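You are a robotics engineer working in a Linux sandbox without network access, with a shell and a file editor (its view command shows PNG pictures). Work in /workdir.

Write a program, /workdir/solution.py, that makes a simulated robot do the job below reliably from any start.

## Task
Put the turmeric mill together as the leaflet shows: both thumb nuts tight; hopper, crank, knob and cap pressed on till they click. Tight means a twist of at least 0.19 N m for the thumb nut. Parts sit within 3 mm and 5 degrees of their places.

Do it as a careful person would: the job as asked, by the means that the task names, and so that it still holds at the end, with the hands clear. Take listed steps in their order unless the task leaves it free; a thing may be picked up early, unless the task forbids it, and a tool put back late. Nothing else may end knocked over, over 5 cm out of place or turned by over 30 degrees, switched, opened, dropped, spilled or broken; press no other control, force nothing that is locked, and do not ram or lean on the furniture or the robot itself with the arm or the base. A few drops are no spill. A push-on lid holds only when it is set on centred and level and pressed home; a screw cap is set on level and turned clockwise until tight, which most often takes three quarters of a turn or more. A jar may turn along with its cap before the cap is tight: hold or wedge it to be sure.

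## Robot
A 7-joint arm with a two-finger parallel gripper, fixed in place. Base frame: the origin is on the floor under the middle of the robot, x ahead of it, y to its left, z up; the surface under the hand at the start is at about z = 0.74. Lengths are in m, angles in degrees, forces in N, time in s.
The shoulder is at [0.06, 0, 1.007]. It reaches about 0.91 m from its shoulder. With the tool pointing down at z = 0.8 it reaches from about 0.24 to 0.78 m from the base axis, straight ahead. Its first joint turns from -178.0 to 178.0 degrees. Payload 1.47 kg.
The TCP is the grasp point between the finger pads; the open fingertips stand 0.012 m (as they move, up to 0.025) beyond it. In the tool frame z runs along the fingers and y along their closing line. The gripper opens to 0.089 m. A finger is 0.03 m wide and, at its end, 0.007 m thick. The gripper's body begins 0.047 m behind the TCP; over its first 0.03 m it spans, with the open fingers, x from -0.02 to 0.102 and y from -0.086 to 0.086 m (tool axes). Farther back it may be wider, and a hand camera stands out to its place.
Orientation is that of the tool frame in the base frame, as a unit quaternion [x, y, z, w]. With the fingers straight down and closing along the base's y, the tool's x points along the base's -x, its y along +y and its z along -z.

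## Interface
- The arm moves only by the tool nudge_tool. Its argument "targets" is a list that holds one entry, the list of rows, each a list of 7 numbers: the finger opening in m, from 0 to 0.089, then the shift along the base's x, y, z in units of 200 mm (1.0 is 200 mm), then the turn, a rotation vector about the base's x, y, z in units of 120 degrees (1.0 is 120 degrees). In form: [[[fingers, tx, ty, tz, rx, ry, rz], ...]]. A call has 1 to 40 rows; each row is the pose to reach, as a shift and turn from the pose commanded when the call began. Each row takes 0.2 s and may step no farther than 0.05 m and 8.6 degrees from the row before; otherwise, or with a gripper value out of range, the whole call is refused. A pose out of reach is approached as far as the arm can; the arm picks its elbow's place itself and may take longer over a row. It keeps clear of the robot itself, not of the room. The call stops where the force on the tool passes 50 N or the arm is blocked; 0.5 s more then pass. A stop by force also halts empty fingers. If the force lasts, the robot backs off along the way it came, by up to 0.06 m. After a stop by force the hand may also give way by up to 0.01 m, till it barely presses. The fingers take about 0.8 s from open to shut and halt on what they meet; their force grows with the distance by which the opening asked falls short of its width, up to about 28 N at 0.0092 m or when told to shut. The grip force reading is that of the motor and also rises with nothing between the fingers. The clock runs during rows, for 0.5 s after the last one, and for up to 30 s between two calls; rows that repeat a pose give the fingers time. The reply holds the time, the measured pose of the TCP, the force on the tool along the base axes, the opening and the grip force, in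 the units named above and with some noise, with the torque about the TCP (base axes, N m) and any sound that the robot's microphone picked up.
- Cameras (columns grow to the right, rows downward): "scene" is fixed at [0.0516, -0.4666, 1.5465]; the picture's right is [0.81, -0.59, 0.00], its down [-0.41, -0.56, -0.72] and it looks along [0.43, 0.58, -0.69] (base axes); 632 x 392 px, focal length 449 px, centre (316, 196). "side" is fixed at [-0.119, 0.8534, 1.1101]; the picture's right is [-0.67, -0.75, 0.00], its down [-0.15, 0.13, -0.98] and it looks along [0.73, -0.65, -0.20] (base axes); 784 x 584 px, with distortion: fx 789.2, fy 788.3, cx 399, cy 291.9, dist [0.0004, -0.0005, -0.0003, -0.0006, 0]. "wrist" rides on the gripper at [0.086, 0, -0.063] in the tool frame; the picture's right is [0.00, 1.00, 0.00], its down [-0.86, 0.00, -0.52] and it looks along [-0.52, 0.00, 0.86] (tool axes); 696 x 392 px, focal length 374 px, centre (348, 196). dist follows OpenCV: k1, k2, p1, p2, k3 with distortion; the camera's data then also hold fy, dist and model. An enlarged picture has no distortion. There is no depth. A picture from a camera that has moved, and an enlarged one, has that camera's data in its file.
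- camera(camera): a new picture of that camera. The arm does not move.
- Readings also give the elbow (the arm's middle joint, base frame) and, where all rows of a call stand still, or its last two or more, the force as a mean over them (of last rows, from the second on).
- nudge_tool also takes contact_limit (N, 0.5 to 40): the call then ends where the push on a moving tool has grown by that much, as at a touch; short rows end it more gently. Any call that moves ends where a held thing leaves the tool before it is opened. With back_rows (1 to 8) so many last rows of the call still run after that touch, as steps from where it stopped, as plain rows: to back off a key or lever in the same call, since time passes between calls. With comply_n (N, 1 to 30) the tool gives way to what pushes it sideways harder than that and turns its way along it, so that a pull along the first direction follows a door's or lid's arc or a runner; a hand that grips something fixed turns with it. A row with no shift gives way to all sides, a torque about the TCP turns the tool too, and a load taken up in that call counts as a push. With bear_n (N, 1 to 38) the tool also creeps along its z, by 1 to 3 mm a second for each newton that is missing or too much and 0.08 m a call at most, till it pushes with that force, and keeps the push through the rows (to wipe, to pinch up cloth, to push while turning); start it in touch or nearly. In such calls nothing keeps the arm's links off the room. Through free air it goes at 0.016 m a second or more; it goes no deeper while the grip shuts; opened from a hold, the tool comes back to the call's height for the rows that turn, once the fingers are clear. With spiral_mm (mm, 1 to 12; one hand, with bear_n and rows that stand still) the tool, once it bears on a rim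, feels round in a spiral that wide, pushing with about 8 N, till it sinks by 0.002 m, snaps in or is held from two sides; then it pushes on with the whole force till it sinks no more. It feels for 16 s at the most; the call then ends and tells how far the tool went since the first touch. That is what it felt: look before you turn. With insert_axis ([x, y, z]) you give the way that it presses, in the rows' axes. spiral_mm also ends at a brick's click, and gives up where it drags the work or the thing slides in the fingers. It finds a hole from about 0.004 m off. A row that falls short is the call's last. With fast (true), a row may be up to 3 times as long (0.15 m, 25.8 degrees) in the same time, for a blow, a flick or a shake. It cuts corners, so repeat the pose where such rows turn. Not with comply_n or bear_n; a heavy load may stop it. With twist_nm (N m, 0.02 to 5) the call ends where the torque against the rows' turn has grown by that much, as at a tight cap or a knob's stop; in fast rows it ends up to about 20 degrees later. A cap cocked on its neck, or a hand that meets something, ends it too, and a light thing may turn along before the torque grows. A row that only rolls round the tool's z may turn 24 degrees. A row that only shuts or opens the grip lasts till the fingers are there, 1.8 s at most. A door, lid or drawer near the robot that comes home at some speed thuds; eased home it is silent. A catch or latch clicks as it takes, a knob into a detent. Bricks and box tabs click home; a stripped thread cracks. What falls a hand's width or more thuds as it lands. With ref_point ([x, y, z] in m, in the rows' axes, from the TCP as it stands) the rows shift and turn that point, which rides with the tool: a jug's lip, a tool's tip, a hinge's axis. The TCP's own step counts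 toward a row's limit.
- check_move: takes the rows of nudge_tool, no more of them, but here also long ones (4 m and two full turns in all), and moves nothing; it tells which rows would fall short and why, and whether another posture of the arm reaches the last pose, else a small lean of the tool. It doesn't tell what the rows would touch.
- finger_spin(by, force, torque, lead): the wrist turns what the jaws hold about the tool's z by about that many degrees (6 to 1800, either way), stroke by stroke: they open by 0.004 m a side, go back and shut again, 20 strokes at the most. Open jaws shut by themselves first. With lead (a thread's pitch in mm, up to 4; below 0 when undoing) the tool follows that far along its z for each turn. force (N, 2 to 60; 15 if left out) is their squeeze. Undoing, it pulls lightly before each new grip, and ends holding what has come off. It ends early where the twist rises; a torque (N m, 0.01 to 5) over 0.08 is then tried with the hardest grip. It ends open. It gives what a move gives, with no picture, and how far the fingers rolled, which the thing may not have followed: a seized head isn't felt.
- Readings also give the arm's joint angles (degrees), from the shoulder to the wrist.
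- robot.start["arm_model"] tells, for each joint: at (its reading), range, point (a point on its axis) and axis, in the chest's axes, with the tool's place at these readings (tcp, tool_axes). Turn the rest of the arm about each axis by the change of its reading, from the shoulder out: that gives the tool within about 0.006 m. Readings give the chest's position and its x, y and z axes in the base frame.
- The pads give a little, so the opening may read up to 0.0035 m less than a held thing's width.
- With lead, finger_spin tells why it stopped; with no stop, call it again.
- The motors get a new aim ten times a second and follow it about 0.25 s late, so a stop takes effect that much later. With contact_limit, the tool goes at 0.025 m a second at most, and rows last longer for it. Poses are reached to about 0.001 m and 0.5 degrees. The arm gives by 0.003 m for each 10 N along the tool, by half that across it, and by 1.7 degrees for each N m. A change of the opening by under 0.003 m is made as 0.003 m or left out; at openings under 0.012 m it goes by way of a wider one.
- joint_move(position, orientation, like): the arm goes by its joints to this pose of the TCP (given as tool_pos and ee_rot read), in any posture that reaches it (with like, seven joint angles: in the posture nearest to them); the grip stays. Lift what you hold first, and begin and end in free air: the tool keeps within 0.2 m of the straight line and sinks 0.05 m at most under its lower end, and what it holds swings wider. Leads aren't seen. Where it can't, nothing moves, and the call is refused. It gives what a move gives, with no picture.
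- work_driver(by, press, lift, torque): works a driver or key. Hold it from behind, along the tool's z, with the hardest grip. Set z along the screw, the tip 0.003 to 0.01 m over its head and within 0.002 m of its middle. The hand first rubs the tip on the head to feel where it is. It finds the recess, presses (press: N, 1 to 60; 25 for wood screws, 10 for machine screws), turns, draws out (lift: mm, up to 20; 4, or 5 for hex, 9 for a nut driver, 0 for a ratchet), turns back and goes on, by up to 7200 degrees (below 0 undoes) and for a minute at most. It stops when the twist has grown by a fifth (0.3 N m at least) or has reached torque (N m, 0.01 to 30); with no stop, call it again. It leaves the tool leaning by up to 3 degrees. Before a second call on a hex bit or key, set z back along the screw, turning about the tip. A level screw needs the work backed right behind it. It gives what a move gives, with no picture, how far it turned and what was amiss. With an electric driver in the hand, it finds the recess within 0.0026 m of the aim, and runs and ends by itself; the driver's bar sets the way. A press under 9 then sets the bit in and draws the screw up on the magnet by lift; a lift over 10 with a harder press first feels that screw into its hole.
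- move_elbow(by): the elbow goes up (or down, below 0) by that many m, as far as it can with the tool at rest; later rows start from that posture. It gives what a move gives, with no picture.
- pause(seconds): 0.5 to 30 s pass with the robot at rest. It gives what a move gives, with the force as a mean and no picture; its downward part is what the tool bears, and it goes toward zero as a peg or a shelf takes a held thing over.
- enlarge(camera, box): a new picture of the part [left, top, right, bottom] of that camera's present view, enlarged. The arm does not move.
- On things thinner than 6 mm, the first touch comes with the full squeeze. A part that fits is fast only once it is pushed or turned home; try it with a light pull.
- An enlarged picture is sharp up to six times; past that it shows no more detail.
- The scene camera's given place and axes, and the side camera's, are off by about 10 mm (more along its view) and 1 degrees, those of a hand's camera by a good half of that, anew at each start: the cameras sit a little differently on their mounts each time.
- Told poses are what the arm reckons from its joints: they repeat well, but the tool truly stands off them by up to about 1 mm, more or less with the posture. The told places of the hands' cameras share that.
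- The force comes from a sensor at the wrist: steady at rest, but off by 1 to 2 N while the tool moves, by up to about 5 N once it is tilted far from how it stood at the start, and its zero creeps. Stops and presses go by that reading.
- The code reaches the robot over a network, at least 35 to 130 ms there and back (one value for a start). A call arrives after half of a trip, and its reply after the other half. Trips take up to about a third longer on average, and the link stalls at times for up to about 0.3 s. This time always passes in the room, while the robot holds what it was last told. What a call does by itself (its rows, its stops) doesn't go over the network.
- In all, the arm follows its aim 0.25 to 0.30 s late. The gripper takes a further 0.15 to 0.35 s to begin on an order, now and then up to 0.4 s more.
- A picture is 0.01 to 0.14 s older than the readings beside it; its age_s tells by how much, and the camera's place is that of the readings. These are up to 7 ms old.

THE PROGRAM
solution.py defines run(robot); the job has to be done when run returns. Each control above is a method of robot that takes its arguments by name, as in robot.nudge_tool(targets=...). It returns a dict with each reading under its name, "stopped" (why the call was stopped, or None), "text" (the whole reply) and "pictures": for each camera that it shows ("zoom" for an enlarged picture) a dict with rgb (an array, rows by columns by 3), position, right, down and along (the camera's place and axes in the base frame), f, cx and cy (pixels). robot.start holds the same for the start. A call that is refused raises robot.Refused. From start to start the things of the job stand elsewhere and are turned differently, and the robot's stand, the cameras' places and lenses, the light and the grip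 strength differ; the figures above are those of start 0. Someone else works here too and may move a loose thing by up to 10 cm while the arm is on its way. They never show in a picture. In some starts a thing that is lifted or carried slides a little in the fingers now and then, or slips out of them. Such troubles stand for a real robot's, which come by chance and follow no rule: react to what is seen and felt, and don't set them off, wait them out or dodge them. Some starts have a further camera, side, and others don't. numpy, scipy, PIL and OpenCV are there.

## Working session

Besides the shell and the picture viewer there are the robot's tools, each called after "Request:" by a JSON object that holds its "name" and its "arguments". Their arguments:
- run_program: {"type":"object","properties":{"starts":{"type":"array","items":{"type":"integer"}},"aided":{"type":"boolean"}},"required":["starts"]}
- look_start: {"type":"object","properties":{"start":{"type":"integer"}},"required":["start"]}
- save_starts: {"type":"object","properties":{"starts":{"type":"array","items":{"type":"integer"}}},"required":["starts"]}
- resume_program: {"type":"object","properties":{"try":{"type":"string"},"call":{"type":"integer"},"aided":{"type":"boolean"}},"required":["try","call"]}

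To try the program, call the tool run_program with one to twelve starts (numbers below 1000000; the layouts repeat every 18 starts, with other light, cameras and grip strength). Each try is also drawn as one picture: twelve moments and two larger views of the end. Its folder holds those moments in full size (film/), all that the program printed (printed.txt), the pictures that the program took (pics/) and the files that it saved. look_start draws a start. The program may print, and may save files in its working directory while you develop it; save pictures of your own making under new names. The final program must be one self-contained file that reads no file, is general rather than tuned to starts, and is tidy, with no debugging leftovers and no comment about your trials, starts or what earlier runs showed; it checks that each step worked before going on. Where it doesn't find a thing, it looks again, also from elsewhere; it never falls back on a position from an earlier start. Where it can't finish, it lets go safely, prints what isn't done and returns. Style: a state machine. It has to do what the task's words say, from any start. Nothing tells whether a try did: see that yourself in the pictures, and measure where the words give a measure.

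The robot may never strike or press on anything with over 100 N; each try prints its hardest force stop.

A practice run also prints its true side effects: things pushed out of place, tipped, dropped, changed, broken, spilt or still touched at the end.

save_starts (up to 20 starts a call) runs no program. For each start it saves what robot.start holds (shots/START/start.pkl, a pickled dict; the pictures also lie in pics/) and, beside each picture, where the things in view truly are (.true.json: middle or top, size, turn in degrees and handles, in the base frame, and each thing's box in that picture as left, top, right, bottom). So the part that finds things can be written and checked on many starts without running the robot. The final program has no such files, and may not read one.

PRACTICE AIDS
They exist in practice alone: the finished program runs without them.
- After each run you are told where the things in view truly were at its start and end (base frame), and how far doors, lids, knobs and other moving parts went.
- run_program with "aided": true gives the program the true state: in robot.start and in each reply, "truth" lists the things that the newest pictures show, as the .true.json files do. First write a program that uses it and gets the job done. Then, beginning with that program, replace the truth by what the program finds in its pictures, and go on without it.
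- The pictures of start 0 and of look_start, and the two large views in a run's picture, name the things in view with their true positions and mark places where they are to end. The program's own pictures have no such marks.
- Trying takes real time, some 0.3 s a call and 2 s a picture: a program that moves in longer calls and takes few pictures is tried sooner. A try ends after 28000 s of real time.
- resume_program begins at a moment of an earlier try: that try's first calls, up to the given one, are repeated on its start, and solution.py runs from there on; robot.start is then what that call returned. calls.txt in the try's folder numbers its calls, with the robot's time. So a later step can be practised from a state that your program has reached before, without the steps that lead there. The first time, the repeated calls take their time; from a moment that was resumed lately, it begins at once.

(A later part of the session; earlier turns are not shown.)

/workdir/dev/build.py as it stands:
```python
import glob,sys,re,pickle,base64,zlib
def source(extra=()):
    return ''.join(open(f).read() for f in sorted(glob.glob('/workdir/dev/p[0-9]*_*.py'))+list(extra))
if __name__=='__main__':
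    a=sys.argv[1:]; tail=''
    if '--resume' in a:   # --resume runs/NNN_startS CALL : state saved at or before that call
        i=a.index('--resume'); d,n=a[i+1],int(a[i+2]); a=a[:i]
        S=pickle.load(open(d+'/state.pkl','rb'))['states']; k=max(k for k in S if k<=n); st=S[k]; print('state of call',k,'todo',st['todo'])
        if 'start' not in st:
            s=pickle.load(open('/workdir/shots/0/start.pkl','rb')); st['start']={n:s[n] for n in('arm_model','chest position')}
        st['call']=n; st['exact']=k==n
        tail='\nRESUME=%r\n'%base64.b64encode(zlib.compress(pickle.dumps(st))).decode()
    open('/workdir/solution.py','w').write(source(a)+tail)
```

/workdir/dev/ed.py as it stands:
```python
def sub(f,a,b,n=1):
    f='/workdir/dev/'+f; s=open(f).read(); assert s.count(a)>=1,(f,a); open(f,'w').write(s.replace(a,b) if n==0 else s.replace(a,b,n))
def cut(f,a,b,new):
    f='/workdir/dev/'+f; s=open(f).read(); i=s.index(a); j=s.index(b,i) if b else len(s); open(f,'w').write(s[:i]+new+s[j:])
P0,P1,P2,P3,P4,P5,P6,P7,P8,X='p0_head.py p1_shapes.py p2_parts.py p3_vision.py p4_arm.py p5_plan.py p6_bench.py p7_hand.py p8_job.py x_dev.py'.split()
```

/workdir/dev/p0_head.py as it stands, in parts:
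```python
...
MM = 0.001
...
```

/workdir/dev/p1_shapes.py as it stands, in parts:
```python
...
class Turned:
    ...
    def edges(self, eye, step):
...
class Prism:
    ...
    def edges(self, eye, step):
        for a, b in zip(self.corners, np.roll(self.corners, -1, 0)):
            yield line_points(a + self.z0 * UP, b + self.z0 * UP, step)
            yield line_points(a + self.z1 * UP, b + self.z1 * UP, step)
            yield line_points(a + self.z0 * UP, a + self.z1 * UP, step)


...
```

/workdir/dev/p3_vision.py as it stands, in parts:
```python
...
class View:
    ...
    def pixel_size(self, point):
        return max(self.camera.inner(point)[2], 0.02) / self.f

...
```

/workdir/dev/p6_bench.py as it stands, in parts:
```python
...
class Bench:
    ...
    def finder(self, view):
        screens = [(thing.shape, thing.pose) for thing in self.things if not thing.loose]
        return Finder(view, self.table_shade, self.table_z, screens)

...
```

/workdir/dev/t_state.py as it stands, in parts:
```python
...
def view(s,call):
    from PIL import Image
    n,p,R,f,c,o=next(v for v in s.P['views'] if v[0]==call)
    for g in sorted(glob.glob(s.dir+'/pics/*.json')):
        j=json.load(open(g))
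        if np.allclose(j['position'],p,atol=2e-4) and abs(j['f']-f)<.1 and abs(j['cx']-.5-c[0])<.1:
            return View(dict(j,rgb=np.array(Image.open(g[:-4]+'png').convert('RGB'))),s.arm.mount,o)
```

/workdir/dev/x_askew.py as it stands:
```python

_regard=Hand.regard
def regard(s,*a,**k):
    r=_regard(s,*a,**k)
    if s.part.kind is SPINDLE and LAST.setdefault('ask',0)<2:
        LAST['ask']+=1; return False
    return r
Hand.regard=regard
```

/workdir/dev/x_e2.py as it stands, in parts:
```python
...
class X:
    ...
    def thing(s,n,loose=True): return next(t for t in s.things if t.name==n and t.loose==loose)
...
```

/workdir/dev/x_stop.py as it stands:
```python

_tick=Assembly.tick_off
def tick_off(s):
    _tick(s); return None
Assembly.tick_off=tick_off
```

```bash
cd /workdir && cut -c1-200 runs/037_start18/log.txt
```

```text
== pick spindle #96 t 158.4 [0.64, 0.37, 0.745] tilt 0 lean 0 cost 0.42 seat
  found [ 0.42  0.45 -0.01] [-0.2  0.4 -0. ] 0.74 s001
   #104 nudge_ 5 t 171.6 [-244.9   22.8   90.3] F [0.3 0.  0.3] w 26.0  
  lower_in spindle #106 t 174.8
  route 2 24 z 198 cpu 0.12
  inhand [ 0.66 -0.28  0.  ] [ 0.  0. -0.] 0.82  [ -0.1  -0.5 140.3] s002
!! recover the spindle hangs askew in the fingers #108 180.4 [ -0.1  -0.5 140.3]
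  put_back spindle #108 t 180.4
  inhand [ 0.02 -0.02 -0.  ] [ 0.  0. -0.] 0.82  [ -0.1  -0.6 140.3] s003
  set_down spindle #109 t 180.4
  route 1 22 z 252 cpu 0.05
  inhand [-0.01  0.04  0.  ] [-0. -0. -0.] 0.83  [-239.3 -107.7   62.8] s004
   #112 nudge_ 2 t 189.9 [-239.7 -107.     2.6] F [ 0.2 -0.1  0.6] w 10.1 stopped in row 14: the force on the tool changed by as much  
  study spindle #121 [0.471, 0.329, 0.746] tilt 90 -> 90  0.37 s005
== pick spindle #121 t 203.1 [0.52, 0.37, 0.746] tilt 90 lean 45 cost 8.91 seat
  stock +  - spindle(0.47,0.33,T90)0.22 s006
  search spindle #125 t 211.8
  stock + spindle(0.51,0.36)0.38 -  s007
  study spindle #136 [0.471, 0.33, 0.746] tilt 0 -> 90  0.41 s008
== pick spindle #136 t 228.6 [0.521, 0.371, 0.746] tilt 90 lean 45 cost 8.9 seat
  stock +  - spindle(0.47,0.33,T90)0.21 s009
  search spindle #140 t 237.3
  stock + spindle(0.51,0.36)0.33 -  s010
  study spindle #151 [0.471, 0.33, 0.746] tilt 0 -> 90  0.4 s011
== pick spindle #151 t 253.9 [0.521, 0.37, 0.746] tilt 90 lean 45 cost 8.9 seat
  stock +  - spindle(0.47,0.33,T90)0.22 s012
  search spindle #155 t 262.7
  stock + spindle(0.51,0.36)0.41 -  s013
  study spindle #166 [0.471, 0.33, 0.746] tilt 0 -> 90  0.38 s014
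== pick spindle #166 t 279.4 [0.521, 0.371, 0.746] tilt 90 lean 45 cost 8.9 seat
  stock +  - spindle(0.47,0.33,T90)0.21 s015
  search spindle #170 t 288.1
  stock + spindle(0.51,0.36)0.35 -  s016
  study spindle #181 [0.473, 0.327, 0.746] tilt 0 -> 90  0.38 s017
== pick spindle #181 t 304.7 [0.523, 0.368, 0.746] tilt 90 lean 45 cost 8.9 seat
  found [0.47 0.56 0.01] [ 0.  -0.   0.1] 0.76 s018
   #188 nudge_ 5 t 317.7 [-185.3 -166.7   12.5] F [0.1 0.1 0. ] w 26.0  
  lower_in spindle #190 t 321.1
  route 3 37 z 147 cpu 0.16
  inhand [-0.41 -0.72  0.4 ] [ 0.  -1.8 -0. ] 0.55  [  4.1  -0.8 140. ] s019
  sight [ 0.02 -0.42 95.94] [0.86] s020
   #195 nudge_ 6 t 336.9 [ 0.1 -0.1 55.7] F [-0.1 -0.1 -0.5] w 10.1  
  measure spindle 1 [ 0.03 -0.03  0.  ] [ 0.  -0.1  0. ] 0.77 s021
END t 344.3 cpu 25.67 todo 12
```

View /workdir/runs/037_start18/film.png

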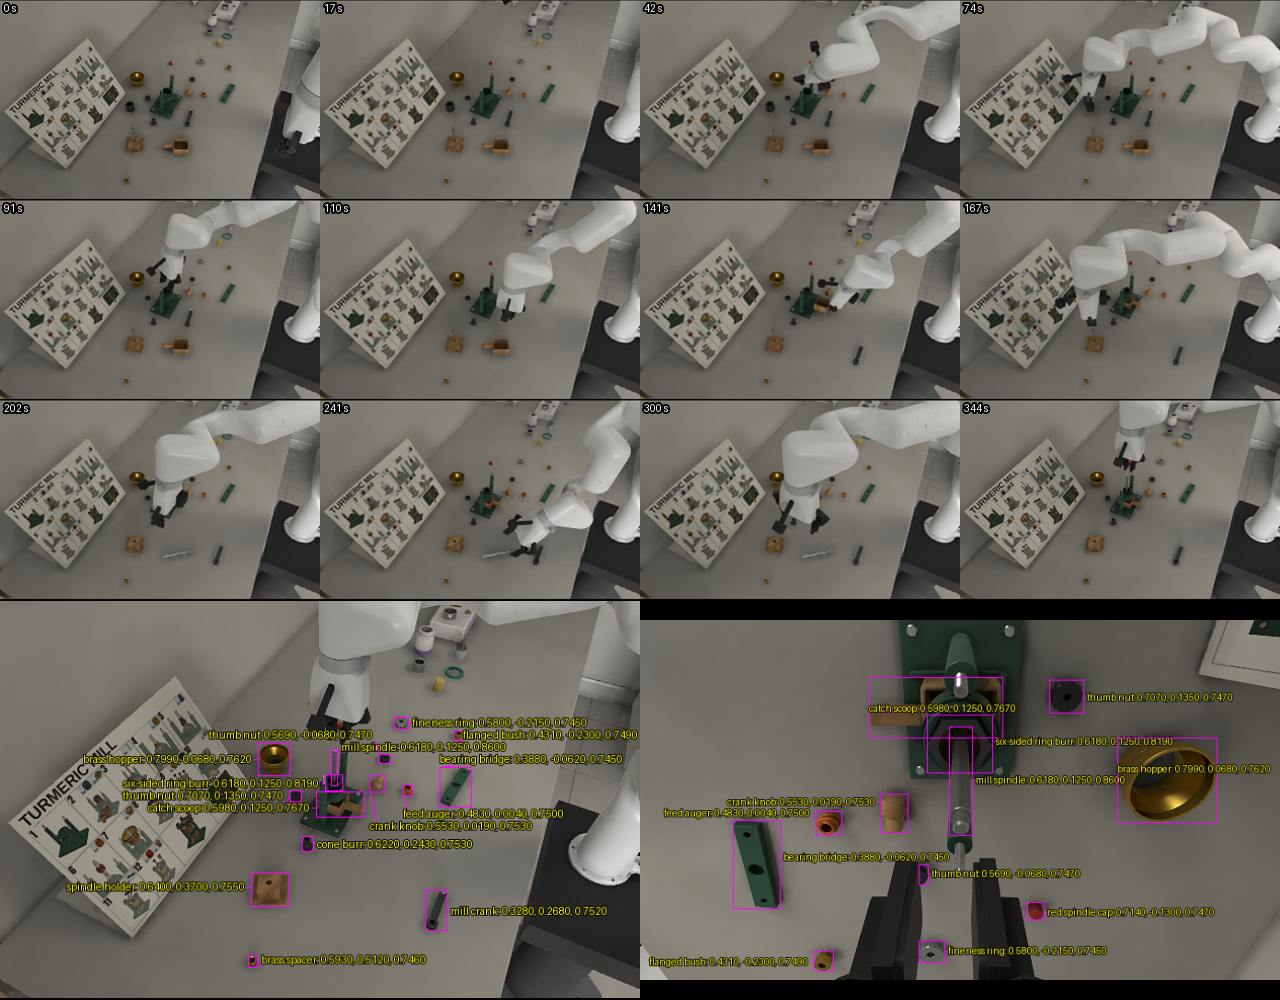

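```bash
cd /workdir && ls runs/037_start18 | head -40 && cat dev/mont.py && python3 dev/mont.py /tmp/m.png 2 1 0 runs/037_start18/s005* runs/037_start18/s006* runs/037_start18/s017* runs/037_start18/s018*; ls -la /tmp/m.png
```

```text
calls.txt
film
film.png
log.txt
pics
printed.txt
s001_spindle_hover.jpg
s002_spindle_hand.jpg
s003_spindle_hand.jpg
s004_spindle_hand.jpg
s005_spindle_study.jpg
s006_stock.jpg
s007_stock.jpg
s008_spindle_study.jpg
s009_stock.jpg
s010_stock.jpg
s011_spindle_study.jpg
s012_stock.jpg
s013_stock.jpg
s014_spindle_study.jpg
s015_stock.jpg
s016_stock.jpg
s017_spindle_study.jpg
s018_spindle_hover.jpg
s019_spindle_hand.jpg
s020_spindle_sight.jpg
s021_spindle_seat.jpg
solution.py
state.pkl
import sys
from PIL import Image, ImageDraw
# usage: mont.py out cols scale crop(0/1) files...
out,cols,sc,crop=sys.argv[1],int(sys.argv[2]),float(sys.argv[3]),int(sys.argv[4]); fs=sys.argv[5:]
ims=[]
for f in fs:
    im=Image.open(f).convert('RGB')
    if crop: w,h=im.size; im=im.crop(((w-h)//2,0,(w+h)//2,h))
    im=im.resize((int(im.width*sc),int(im.height*sc)),Image.LANCZOS); ImageDraw.Draw(im).text((3,3),f.split('/')[-1][:-4],fill=(255,255,0)); ims.append(im)
W=max(i.width for i in ims);H=max(i.height for i in ims)
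M=Image.new('RGB',(W*cols,H*((len(ims)+cols-1)//cols)))
for k,im in enumerate(ims): M.paste(im,((k%cols)*W,(k//cols)*H))
M.save(out)
-rw-r--r-- 1 agent agent 707285 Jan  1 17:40 /tmp/m.png
```

```bash
cd /workdir && cat dev/p6_bench.py
```

```text
# ---------------------------------------------------------------- what is where

# Points of the table that the hand looks at, each with the hand's yaw and lean.
OVERVIEWS = [(0.5, 0.38, -160, 20), (0.76, 0.36, -160, 40), (0.78, 0.03, -180, 40),
             (0.76, -0.28, -200, 40), (0.5, -0.26, -200, 20), (0.5, 0.06, -180, 20)]
OTHER_OVERVIEWS = [(0.42, -0.38, -110, 15), (0.7, -0.42, -110, 25), (0.72, -0.05, -110, 20), (0.44, -0.05, -90, 15),
                   (0.44, 0.18, -270, 15), (0.74, 0.18, -250, 20), (0.66, 0.48, -240, 25), (0.4, 0.48, -240, 15)]


def on_bench(point):
    return 0.2 < point[0] < 1.0 and abs(point[1]) < 0.68


def overlap(a, b):
    """Whether two things would fill the same part of the table."""
    if np.linalg.norm((a.middle - b.middle)[:2]) > a.shape.size + b.shape.size:
        return False
    plans = [cv2.convexHull(np.float32(thing.points[:, :2] / MM)) for thing in (a, b)]
    return cv2.intersectConvexConvex(*plans)[0] > 0.25 * min(cv2.contourArea(plan) for plan in plans)


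class Bench:
    """Keeps track of the mill and of the things around it."""

    LEAST_SCORE = 0.25
    SURE_SCORE = 0.62

    def __init__(self, arm, planner):
        self.arm, self.planner = arm, planner
        self.things = []
        self.mill = None
        self.surveyed = False
        self.table_z = TABLE_Z
        self.table_shade = None
        self.clutter = np.empty((0, 3))
        self.wanted = Counter([HOLDER, *(job.kind for job in JOBS)])
        self.mistaken = []
        self.fallen = set()

    def points(self, *but):
        """Points on everything that the arm has to keep clear of."""
        return np.vstack([self.clutter] + [thing.points for thing in self.things if thing not in but])

    def screens(self, views, *but):
        """What may hide a thing in the views."""
        return [(thing.shape, thing.pose) for thing in self.things
                if thing not in but and any(view.shows(view.project(thing.points[::10])).any() for view in views)]

    def loose(self, kind):
        """The loose things of a kind, the surest first."""
        return sorted((thing for thing in self.things if thing.kind is kind and thing.loose), key=lambda t: -t.trust)

    def fitted(self, kind):
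        return next(thing for thing in self.things if thing.kind is kind and not thing.loose)

    def nearest(self, part):
        """The loose thing of a part's kind that lies where the part lay, or None."""
        return next((thing for thing in self.loose(part.kind) if thing is part or overlap(thing, part)), None)

    def seat(self, job):
        """A part's place on the mill. That of the knob goes round with the crank."""
        if job.kind is KNOB:
            crank = self.fitted(CRANK).pose
            return upright([*crank.outer([PIN_X * MM, 0, 0])[:2], self.table_z + job.seat[2] * MM], self.mill.pose.yaw)
        return self.mill.pose @ Pose(np.array(job.seat) * MM)

    def finder(self, view):
        screens = [(thing.shape, thing.pose) for thing in self.things if not thing.loose]
        return Finder(view, self.table_shade, self.table_z, screens)

    def stand_off(self, point, distance, attitudes, row=-6.0):
        """Takes the empty hand to the first of the attitudes from which it sees a point. Tells if there was one."""
        boxes, points = hand_boxes(self.arm.opening), self.points()
        for yaw, lean in attitudes:
            tool = self.arm.facing(point, distance, tool_attitude(yaw, lean), row)
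            if self.planner.posture(tool, boxes, points, 0.02) is not None:
                self.planner.travel(tool, boxes, points)
                return True
        return False

    def overview(self, stations):
        """Pictures of the table from high up."""
        self.arm.set_opening(WIDE_OPEN)
        return [self.arm.look() for x, y, yaw, lean in stations
                if self.stand_off(np.array([x, y, self.table_z]), 0.43, [(yaw, lean), (yaw, lean + 10)], row=0)]

    def survey(self):
        """Finds the mill, the leaflet and the parts, and measures how the hand camera sits."""
        views, found = [], []
        for stations in (OVERVIEWS, OTHER_OVERVIEWS):
            views += self.overview(stations)
            self.table_shade = np.median(np.vstack([shades(view)[60:260:4, 150:550:4].reshape(-1, 3) for view in views]), 0)
            found = [claim for view in views for claim in
                     self.finder(view).search(MILL.shape, MILL.colour, Pose(), range(-146, -33, 8), on_bench)]
            if any(score > self.LEAST_SCORE for score, _ in found):
                break
        else:
            raise Setback("the mill is not to be seen")
        self.mill = Thing(MILL, max(found, key=lambda claim: claim[0])[1], loose=False)
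        self.things = [self.mill]
        self.find_leaflet(views)
        self.calibrate()
        self.find_leaflet(views)
        self.take_stock(views)
        self.find_clutter(views)
        self.surveyed = True

    def find_leaflet(self, views):
        """The leaflet is known by its picture of the mill from above."""
        self.things = [thing for thing in self.things if thing.kind is not LEAFLET]
        found = [(0.0, None)]
        for finder in map(self.finder, views):
            for score, pose in finder.search(LEAFLET_PLAN, LEAFLET.colour, LEAFLET_STANCE, range(-138, -41, 8), on_bench):
                if score > 0.1:
                    found.append(fit([finder.view], LEAFLET.shape, pose, (20, 20, 0, 0, 0, 10), (12, 8, 5, 3, 2),
                                     finder.screens)[::-1])
        support, pose = max(found, key=lambda claim: claim[0])
        if support > 0.4:
            self.things.append(Thing(LEAFLET, pose, support, loose=False))

    def follow_leaflet(self, views):
        """Notes it if the leaflet has been pushed a little."""
        for leaflet in [thing for thing in self.things if thing.kind is LEAFLET]:
            shape, was, screens = leaflet.shape, leaflet.pose, self.screens(views, leaflet)
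            views = [view for view in views if Outline(view, shape, was, screens).share > 0.3][:2]
            enough = max(fit(views, shape, was, (1, 1, 0, 0, 0, 0), (1,), screens)[1] + 0.15, 0.5)
            if views and enough < 0.7:
                starts = [was.shifted(back * MM * level(was.yaw + 90)).turned(angle * UP)
                          for back in (0, 7, 14, 21) for angle in (-3, -1.5, 0, 1.5, 3)]
                fits = [fit(views, shape, pose, (10, 10, 0, 0, 0, 3), (5, 4, 3, 2, 1), screens) for pose in starts]
                leaflet.pose = max([(was, enough), *fits], key=lambda result: result[1])[0]

    def calibrate(self):
        """Looks at the mill from all round, and finds the camera's mount with which these views agree."""
        arm, mill, views, sightings = self.arm, self.mill, [], []
        for yaw, lean in ((-90, 0), (-130, 35), (-180, 5), (-230, 35), (-270, 0), (-180, 45)):
            if self.stand_off(mill.pose.outer([0, 0, 0.06]), 0.3, [(yaw, lean), (yaw, lean + 10)]):
                views.append(arm.look())
                finder = Finder(views[-1], self.table_shade, self.table_z)
                found = finder.search(MILL.shape, MILL.colour, Pose(), mill.pose.yaw + np.arange(-3, 4, 3),
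                                      lambda point: np.linalg.norm((point - mill.middle)[:2]) < 0.07)
                pose = max(found, key=lambda claim: claim[0], default=(0, mill.pose))[1]
                pose, support = fit(views[-1:], MILL.shape, pose, (10, 10, 10, 1, 1, 2), (6, 5, 4, 3, 2, 1.5, 1, 0.7),
                                    finder.screens)
                if support > 0.45:
                    sightings.append((views[-1].told, views[-1].camera.inverse() @ pose))
        if len(sightings) < 3:
            raise Setback("the mill is not plain enough in the pictures")

        def placed(x):
            return Pose(x[:3] * MM, turn(x[3:6])), upright(mill.pose.p + x[6:9] * MM, mill.pose.yaw + x[9])

        def misses(x):
            mount, pose = placed(x)
            marks = MILL.shape.hull[::400]
            gaps = [(told @ mount @ seen).outer(marks) - pose.outer(marks) for told, seen in sightings]
            return np.r_[np.ravel(gaps) / MM, x[:3] / 10, x[3:6], x[8] / 2]

        mount, pose = placed(least_squares(misses, np.zeros(10), loss="soft_l1").x)
        arm.mount.p, arm.mount.R = mount.p, mount.R
        mill.pose, mill.score = fit(views, MILL.shape, pose, (2, 2, 1, 0, 0, 1), (2, 1.2, 0.7, 0.5), mount=arm.mount)
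        self.table_z = mill.pose.p[2]
        if mill.score < 0.4:
            raise Setback("the views of the mill do not agree")

    def claims(self, finder, kind, tilts, spins=(0,), within=on_bench):
        """Yields every thing of a kind that a view might show with one of these tilts and spins about its axis."""
        for tilt in tilts:
            yaws = range(0, (kind.period if tilt % 180 == 0 else 360) or 1, 10)
            for spin in spins if tilt % 180 else (0,):
                for score, pose in finder.search(kind.shape, kind.colour, kind.stance(tilt, spin), yaws, within):
                    yield Thing(kind, pose, score)

    def tilts(self, kind):
        """The tilts with which a kind may rest on the bare table."""
        return kind.tilts if kind in self.fallen else () if kind is SPINDLE else kind.tilts[:1]

    def doubtful(self, claim):
        """Whether a claim lies among clutter, or where a like one has proved wrong."""
        like = [thing.points for thing in self.mistaken if thing.kind is claim.kind and abs(thing.tilt - claim.tilt) < 20]
        return cdist([claim.middle[:2]], np.vstack([self.clutter, *like])[:, :2]).min(initial=1.0) < 0.015

    def confirm(self, thing, finders):
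        """Judges a known thing anew. It takes a near view to rule it out."""
        finders = [finder for finder in finders
                   if Outline(finder.view, thing.shape, thing.pose, self.screens([finder.view], thing)).share > 0.75]
        if finders:
            score, pose = max((finder.judge(thing.shape, thing.kind.colour, thing.pose, thing.turns) for finder in finders),
                              key=lambda verdict: verdict[0])
            if score > self.LEAST_SCORE or any(finder.view.pixel_size(thing.middle) < 0.7 * MM for finder in finders):
                thing.score, thing.pose = score, pose
            else:
                thing.score = min(thing.score, 0.4)

    def agreeing(self, claims, known):
        """The claims that go together best: no two meet, and only the surest may be more than are wanted."""
        worth = {claim: (claim.trust + 0.1 * (claim in known)) ** 3 for claim in claims
                 if claim.score > self.LEAST_SCORE and (claim.leaning or not overlap(claim, self.mill))}

        @lru_cache(maxsize=None)
        def meet(a, b):
            return (a.kind is b.kind or not (a.leaning or b.leaning)) and overlap(a, b)

        def taken(chosen, first, surplus_score):
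            for claim in sorted(worth, key=lambda thing: (thing.kind is not first, -worth[thing])):
                surplus = sum(thing.kind is claim.kind for thing in chosen) >= self.wanted[claim.kind]
                if (claim.score > surplus_score or not surplus) and not any(meet(claim, thing) for thing in chosen):
                    chosen.append(claim)
            return chosen

        choices = [taken([], first, math.inf) for first in (None, *+self.wanted)]
        return taken(max(choices, key=lambda chosen: sum(map(worth.get, chosen))), None, self.SURE_SCORE)

    def take_stock(self, views, picky=True):
        """Brings the loose things up to date."""
        self.follow_leaflet(views)
        finders = [self.finder(view) for view in views]
        known = [thing for thing in self.things if thing.loose and not self.in_holder(thing)]
        spindles = [thing for thing in self.things if self.in_holder(thing)]
        for thing in known:
            self.confirm(thing, finders)
        claims = [claim for finder in finders for kind in +self.wanted
                  for claim in self.claims(finder, kind, self.tilts(kind))
                  if claim.score > self.SURE_SCORE or not (picky and self.doubtful(claim))]
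        self.things = [thing for thing in self.things if not thing.loose]
        for thing in self.agreeing(known + claims, known):
            self.things.append(thing)
            self.clutter = self.clutter[cdist(self.clutter[:, :2], thing.points[::8, :2]).min(1) > 0.025]
        if self.wanted[SPINDLE]:
            for holder in self.loose(HOLDER):
                self.look_into(holder, views, spindles)

    def look_into(self, holder, views, known):
        """Notes the spindle if it stands in the holder."""
        pose, screens = upright(holder.pose.p + 4 * MM * UP), self.screens(views)
        spindle = next((thing for thing in known if thing.pose.gap(pose)[0] < 4 * MM), Thing(SPINDLE, pose, 0))
        scores = [fit([view], SPINDLE.shape, pose, (2, 2, 0, 1, 1, 0), screens=screens)[1] for view in views
                  if Outline(view, SPINDLE.shape, pose, screens).share > 0.65]
        spindle.score = max(scores, default=spindle.score)
        if spindle.score > 0.35:
            self.things.append(spindle)

    def in_holder(self, thing):
        return thing.kind is SPINDLE and thing.loose and thing.tilt < 20 and thing.pose.p[2] > self.table_z + 2 * MM

    def find_clutter(self, views):
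        """Marks the room that is taken up by things which are no part of the job."""
        steps = np.arange(0.25, 1.0, 0.012), np.arange(-0.75, 0.75, 0.012), self.table_z + np.arange(0.01, 0.13, 0.02)
        grid = np.stack(np.meshgrid(*steps, indexing="ij"), -1)
        seen, filled = np.zeros(grid.shape[:3], bool), np.ones(grid.shape[:3], bool)
        for finder in map(self.finder, views):
            odd = np.uint8((finder.strength > 0.25) | (np.abs(finder.contrast) > 0.3))
            odd = widened(cv2.morphologyEx(odd, cv2.MORPH_OPEN, np.ones((3, 3))), 6)
            pixels = finder.view.project(grid)
            shown = finder.view.shows(pixels) & (finder.view.sample(finder.free, pixels) > 0.5)
            seen |= shown
            filled &= ~shown | (finder.view.sample(odd, pixels) > 0)
        filled[:, :, 0] &= seen[:, :, 0]
        points = grid[np.logical_and.accumulate(filled, 2)]
        self.clutter = points[cdist(points[:, :2], self.points()[::8, :2]).min(1) > 0.06]

    def searches(self, point):
        """Yields ever more views: those at hand, of the table about a point from three sides, and of all of it."""
        if point is not None:
            yield []
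            self.arm.set_opening(WIDE_OPEN)
            point = np.array([point[0], point[1], self.table_z])
            outward = heading(point - self.arm.kinematics.shoulder) - 180
            for side in (0, 80, -80):
                if self.stand_off(point, 0.36, [(outward + side, lean) for lean in (20, 35, 45)]):
                    yield [self.arm.look()]
        yield self.overview(OVERVIEWS)
        yield self.overview(OTHER_OVERVIEWS)

    def view_of(self, part, side):
        """An enlarged picture of a part on the mill, from the near side, the far side or the front."""
        yaws = sorted((self.mill.pose.yaw + yaw for yaw in (0, 180)),
                      key=lambda yaw: abs(wrap(yaw - tilt_and_yaw(self.arm.aim.R)[1])))
        leans = (15,) if part.kind in (SPACER, CONE_BURR) else (-15, 0) if part.pose.p[2] > self.table_z + 0.13 else (0,)
        attitudes = list(itertools.product((yaws, yaws[::-1], [self.mill.pose.yaw - 90, *yaws])[side], leans))
        if not any(self.stand_off(part.middle, distance, attitudes) for distance in (0.2, 0.26, 0.33)):
            raise Setback(f"the {part.kind.name} cannot be looked at")
        return self.arm.look(part.middle, 1.2 * part.shape.size + 0.03)

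    def locate(self, part, views, backs):
        """Fits a part on the mill, from so many mm back on its way in. Returns its pose and support."""
        slack = (3, 3, 3 * (len(views) > 1), 0.5, 0.5, 2 * part.turns)
        out = -self.mill.pose.R[:, 1] if part.kind is SCOOP else UP
        fits = [fit(views, part.shape, part.pose.shifted(back * MM * out), slack, screens=self.screens(views, part),
                    pivot=np.zeros(3)) for back in backs]
        return max(fits, key=lambda result: result[1] - min(20 * result[0].gap(part.pose)[0], 0.15))

    def measure(self, part, short):
        """Where a part sits on the mill, up to so many mm short of its seat; None if it is not to be made out.

        One view will do if it shows the part in its seat. Otherwise more are taken, which tell its height too.
        """
        views, enough = [self.view_of(part, 0)], min(part.kind.plain, 0.55)
        pose, support = self.locate(part, views, [0])
        if support > enough and pose.gap(part.pose)[0] < 1.5 * MM:
            return pose
        for side in (1, 2):
            views.append(self.view_of(part, side))
            pose, support = self.locate(part, views, np.arange(0, short + 4, 4))
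            if support > enough:
                return pose
        return None

    def sway(self, peg, top, load):
        """How far a peg's top stands from its place; nothing if it is not plain to see."""
        view = self.arm.look(top - 0.01 * UP, 0.06)
        screens = [*self.screens([view], self.fitted(peg.owner)), load]
        found = [(0.5, 0, np.zeros(3))]
        for x, y in itertools.product(np.arange(-peg.play, peg.play + 1, 2.5) * MM, repeat=2):
            pose, support = fit([view], peg.shape, Pose(top + [x, y, 0]), (2, 2, 0, 0, 0, 0), (2, 1.2, 0.7, 0.5), screens)
            if support > 0.5 and Outline(view, peg.shape, pose, screens).share > 0.55:
                found.append((support - 8 * np.linalg.norm(pose.p - top), len(found), pose.p - top))
        return max(found)[2]

    def follow_crank(self, part):
        """Finds where on its circle the crank, or the knob on it, stands. Tells whether it was seen."""
        view, axis = self.view_of(part, 0), self.mill.pose.p
        for angles in (range(-6, 7, 3), range(-45, 46, 3), range(-180, 180, 3)):
            screens = self.screens([view], part, self.fitted(CRANK))
            poses = [part.pose.turned(angle * UP, axis) for angle in angles]
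            fits = [fit([view], part.shape, pose, (2, 2, 0, 0, 0, 2 * part.turns), screens=screens) for pose in poses
                    if Outline(view, part.shape, pose, screens).share > 0.5]
            pose, support = max(fits, key=lambda result: result[1], default=(None, 0))
            if support > 0.52:
                part.pose = pose
                return True
            view = self.arm.look()
        return False

    def close_views(self, thing):
        """Enlarged pictures of a thing on the table, from two sides."""
        outward, views = heading(thing.middle - self.arm.kinematics.shoulder) - 180, []
        self.arm.set_opening(WIDE_OPEN)
        for side in (45, -45, 135, -135, 0):
            attitudes = [(outward + side, lean) for lean in (0, 15, 30, 45)]
            if len(views) < 2 and self.stand_off(thing.middle, 0.17 + 1.2 * thing.shape.size, attitudes):
                view = self.arm.look(thing.middle, 1.5 * thing.shape.size + 0.03)
                if Outline(view, thing.shape, thing.pose, self.screens([view], thing)).share > 0.5:
                    views.append(view)
        return views

    def likeliest(self, thing, views, tilts, spins=(0,), free=False):
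        """The best fit of a thing near its place, resting on the table or else free: its likeness and pose."""
        shape, screens, fits = thing.shape, self.screens(views, thing), []
        claims = [claim for finder in map(self.finder, views) for claim in self.claims(
            finder, thing.kind, tilts, spins, lambda spot: math.dist(spot, thing.middle) < 0.7 * shape.size + 0.01)]
        if thing.kind is SPINDLE:
            claims += [claim.at(claim.pose @ Pose(2 * shape.middle, turn([180, 0, 0]))) for claim in claims]
        for claim in (thing, *claims):
            slack = (5, 5, 4, 6, 6, 8) if free else (5, 5, 0.3, 0, 0, 8 * claim.turns)
            pose = fit(views, shape, claim.pose, slack, (6, 4, 3, 3, 2, 1.2, 0.7, 0.5), screens)[0]
            fits.append((likeness(views, shape, pose, screens) if views else 0.0, pose))
        return max(fits, key=lambda result: result[0])

    def settle(self, thing, views):
        """Settles how a fallen part rests: on the table, or leaning on something. Returns its likeness."""
        kind = thing.kind
        merit, thing.pose = self.likeliest(thing, views, kind.tilts)
        any_way = range(0, 181, 10 if kind is SPINDLE else 20), range(0, kind.period or 1, 90)
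        for enough, tilts, spins in ((0.6, kind.tilts, (0,)), (0.33, *any_way)):
            if merit < enough and len(views) > 1:
                free, pose = self.likeliest(thing, views, tilts, spins, free=True)
                if free > merit + 0.08:
                    merit, thing.pose = free, pose
        gap = thing.points[:, 2].min() - self.table_z
        thing.pose = thing.pose.shifted(max(-gap, 0) * UP)
        thing.leaning = bool(gap > 3 * MM or min(abs(thing.tilt - tilt) for tilt in kind.tilts) > 4)
        if not thing.leaning:
            tilt = min(kind.tilts, key=lambda tilt: abs(thing.tilt - tilt))
            R = turn((tilt - thing.tilt) * unit(np.cross(UP, thing.pose.axis))) @ thing.pose.R
            thing.pose = resting(thing.shape, R, np.array([*thing.middle[:2], self.table_z]))
        return merit

    def study(self, thing):
        """Looks closely at what may be a fallen part. Returns its likeness."""
        merit = self.settle(thing, self.close_views(thing))
        thing.score, thing.studied = max(merit, 0.45), True
        return merit

    def trace(self, kind, views):
        """Studies the faint signs of a missing part, which may lie on or against something. Tells if it is found."""
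        alike = [thing for thing in self.things if thing.loose and thing.kind.colour == kind.colour and thing.score > 0.5]
        signs = [claim for view in views for claim in self.claims(self.finder(view), kind, range(0, 181, 45))]
        for _ in range(3):
            signs = [sign for sign in signs if sign.score > 0.12 and not any(overlap(sign, thing) for thing in alike)]
            if signs:
                sign = max(signs, key=lambda claim: claim.score - 0.3 * self.doubtful(claim))
                alike.append(sign.at(sign.pose))
                if self.study(sign) > 0.3:
                    self.things.append(sign)
                    return True
        return False

    def examine(self, thing):
        """Fits a thing at rest in an enlarged picture. Returns the share of its edges that is seen."""
        view = self.arm.look(thing.middle, 1.3 * thing.shape.size + 0.02)
        tip = 2 * self.in_holder(thing)
        thing.pose, support = fit([view], thing.shape, thing.pose, (5, 5, 0.3, tip, tip, 5 * thing.turns),
                                  screens=self.screens([view], thing))
        return support

    def free_spots(self, part, points):
        """Places within easy reach where a part can be put down, the nearest first."""
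        lane = self.mill.pose.outer([[0, y, 0] for y in np.arange(-0.16, 0, 0.01)])[:, :2]
        spots = np.array([self.arm.kinematics.shoulder * [1, 1, 0] + self.table_z * UP + reach * level(angle)
                          for reach in np.arange(0.38, 0.62, 0.03) for angle in range(-45, 46, 3)])
        gaps = cdist(spots[:, :2], np.vstack([points[::2, :2], lane])).min(1) - part.shape.size / 2
        order = np.argsort(np.linalg.norm(spots - part.middle, axis=1) - 6 * np.minimum(gaps, 0.07))
        chosen = []
        for spot in spots[order][gaps[order] > 0.025]:
            if all(np.linalg.norm(spot - other) > 0.06 for other in chosen):
                chosen.append(spot)
        return chosen[:4]
```

View /tmp/m.png

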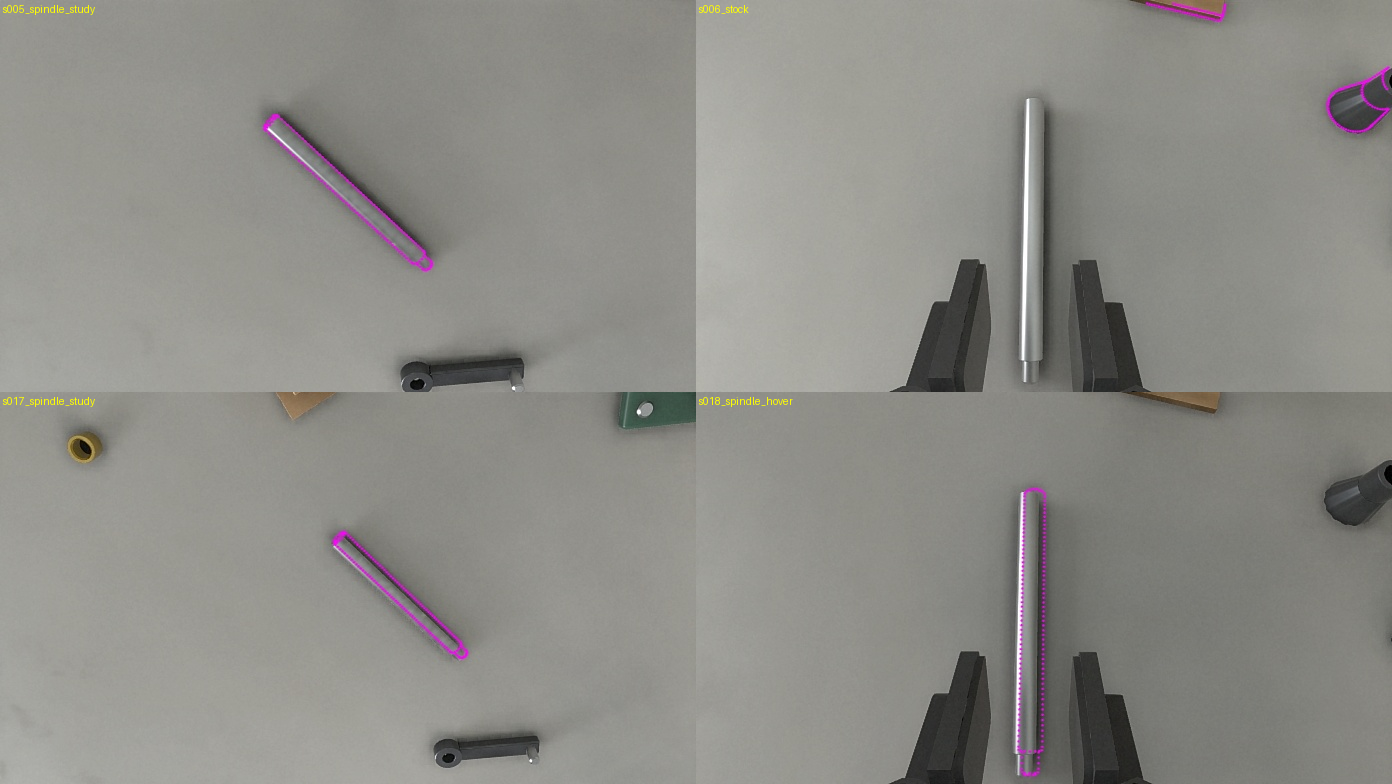

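```bash
cd /workdir && grep -n "trust" -B1 -A4 dev/p2_parts.py | head -40; python3 - <<'EOF'
exec(open('/workdir/dev/ed.py').read())
sub(P6,'''"""Judges a known thing anew. It takes a near view to rule it out."""''','''"""Judges a known thing anew. It takes a near view to rule it out; a studied one is left to its edges."""''')
sub(P6,'''            if score > self.LEAST_SCORE or any(finder.view.pixel_size(thing.middle) < 0.7 * MM for finder in finders):
''','''            near = any(finder.view.pixel_size(thing.middle) < 0.7 * MM for finder in finders)
            if score > self.LEAST_SCORE or near and not thing.studied:
''')
EOF
python3 dev/build.py dev/x_dev.py dev/x_askew.py dev/x_stop.py --resume runs/034_start18 95
```

```text
211-    @property
212:    def trust(self):
213-        return self.score + 0.25 * self.studied
214-
215-    @property
216-    def quarter_turns(self):
state of call 95 todo 13
```

Request:
{"name": "resume_program", "arguments": {"try": "034_start18", "call": 95}}

```text
start 18: the program ran to its end; ended at 243 s after 46 calls; force stops 0; side effects: none; picture: runs/038_start18/film.png
truly, at the start (base frame, m): catch scoop middle [0.491, 0.313, 0.757], turned 116.0 degrees; six-sided ring burr middle [0.75, 0.221, 0.757], turned 54.0 degrees; mill spindle middle [0.64, 0.37, 0.808], turned -66.0 degrees; brass spacer middle [0.593, 0.512, 0.746], turned -42.0 degrees; cone burr middle [0.622, 0.243, 0.753], turned 93.0 degrees; feed auger middle [0.483, 0.004, 0.75], turned 173.0 degrees; bearing bridge middle [0.388, -0.062, 0.745], turned 84.0 degrees; flanged bush middle [0.431, -0.23, 0.749], turned 44.0 degrees; fineness ring middle [0.58, -0.215, 0.745], turned 170.0 degrees; brass hopper middle [0.799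, 0.068, 0.762], turned 54.0 degrees; thumb nut middle [0.707, 0.135, 0.747], turned -96.0 degrees; thumb nut middle [0.569, -0.068, 0.747], turned 69.0 degrees; mill crank middle [0.496, 0.155, 0.752], turned -82.0 degrees; crank knob middle [0.553, 0.019, 0.753], turned -95.0 degrees; red spindle cap middle [0.714, -0.13, 0.747], turned 6.0 degrees
truly, at the end (base frame, m): catch scoop middle [0.598, 0.125, 0.767], turned -90.0 degrees; six-sided ring burr middle [0.618, 0.125, 0.819], turned 90.0 degrees; mill spindle middle [0.618, 0.125, 0.86], turned -23.0 degrees; brass spacer middle [0.593, 0.512, 0.746], turned -42.0 degrees; cone burr middle [0.622, 0.243, 0.753], turned 93.0 degrees; feed auger middle [0.483, 0.004, 0.75], turned 173.0 degrees; bearing bridge middle [0.388, -0.062, 0.745], turned 84.0 degrees; flanged bush middle [0.431, -0.23, 0.749], turned 44.0 degrees; fineness ring middle [0.58, -0.215, 0.745], turned 170.0 degrees; brass hopper middle [0.799, 0.068, 0.762], turned 54.0 degrees; thumb nut middle [0.707, 0.135, 0.747], turned -96.0 degrees; thumb nut middle [0.569, -0.068, 0.747], turned 69.0 degrees; mill crank middle [0.328, 0.268, 0.752], turned -89.0 degrees; crank knob middle [0.553, 0.019, 0.753], turned -95.0 degrees; red spindle cap middle [0.714, -0.13, 0.747], turned 6.0 degrees; spindle holder middle [0.64, 0.37, 0.755], turned -66.0 degrees
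! 180 spindle the spindle hangs askew in the fingers
```

```bash
cd /workdir && python3 dev/build.py dev/x_dev.py && cat > dev/judge.py <<'EOF'
"""judge.py < pasted reply: compares true end places with the leaflet's."""
import re,sys
EXP={'catch scoop':(-.020,0,.767),'six-sided ring burr':(0,0,.819),'mill spindle':(0,0,.861),'brass spacer':(0,0,.814),'cone burr':(0,0,.833),'feed auger':(0,0,.857),'brass hopper':(0,0,.842),'bearing bridge':(0,0,.879),'flanged bush':(0,0,.884),'fineness ring':(0,0,.898),'mill crank':(0,-.032,.916),'red spindle cap':(0,0,.924),'crank knob':(0,-.066,.931)}
EOF
ls runs/034_start18 | grep -v jpg; cat runs/034_start18/printed.txt
```

```text
calls.txt
film
film.png
log.txt
pics
printed.txt
solution.py
state.pkl
The mill is put together.
```

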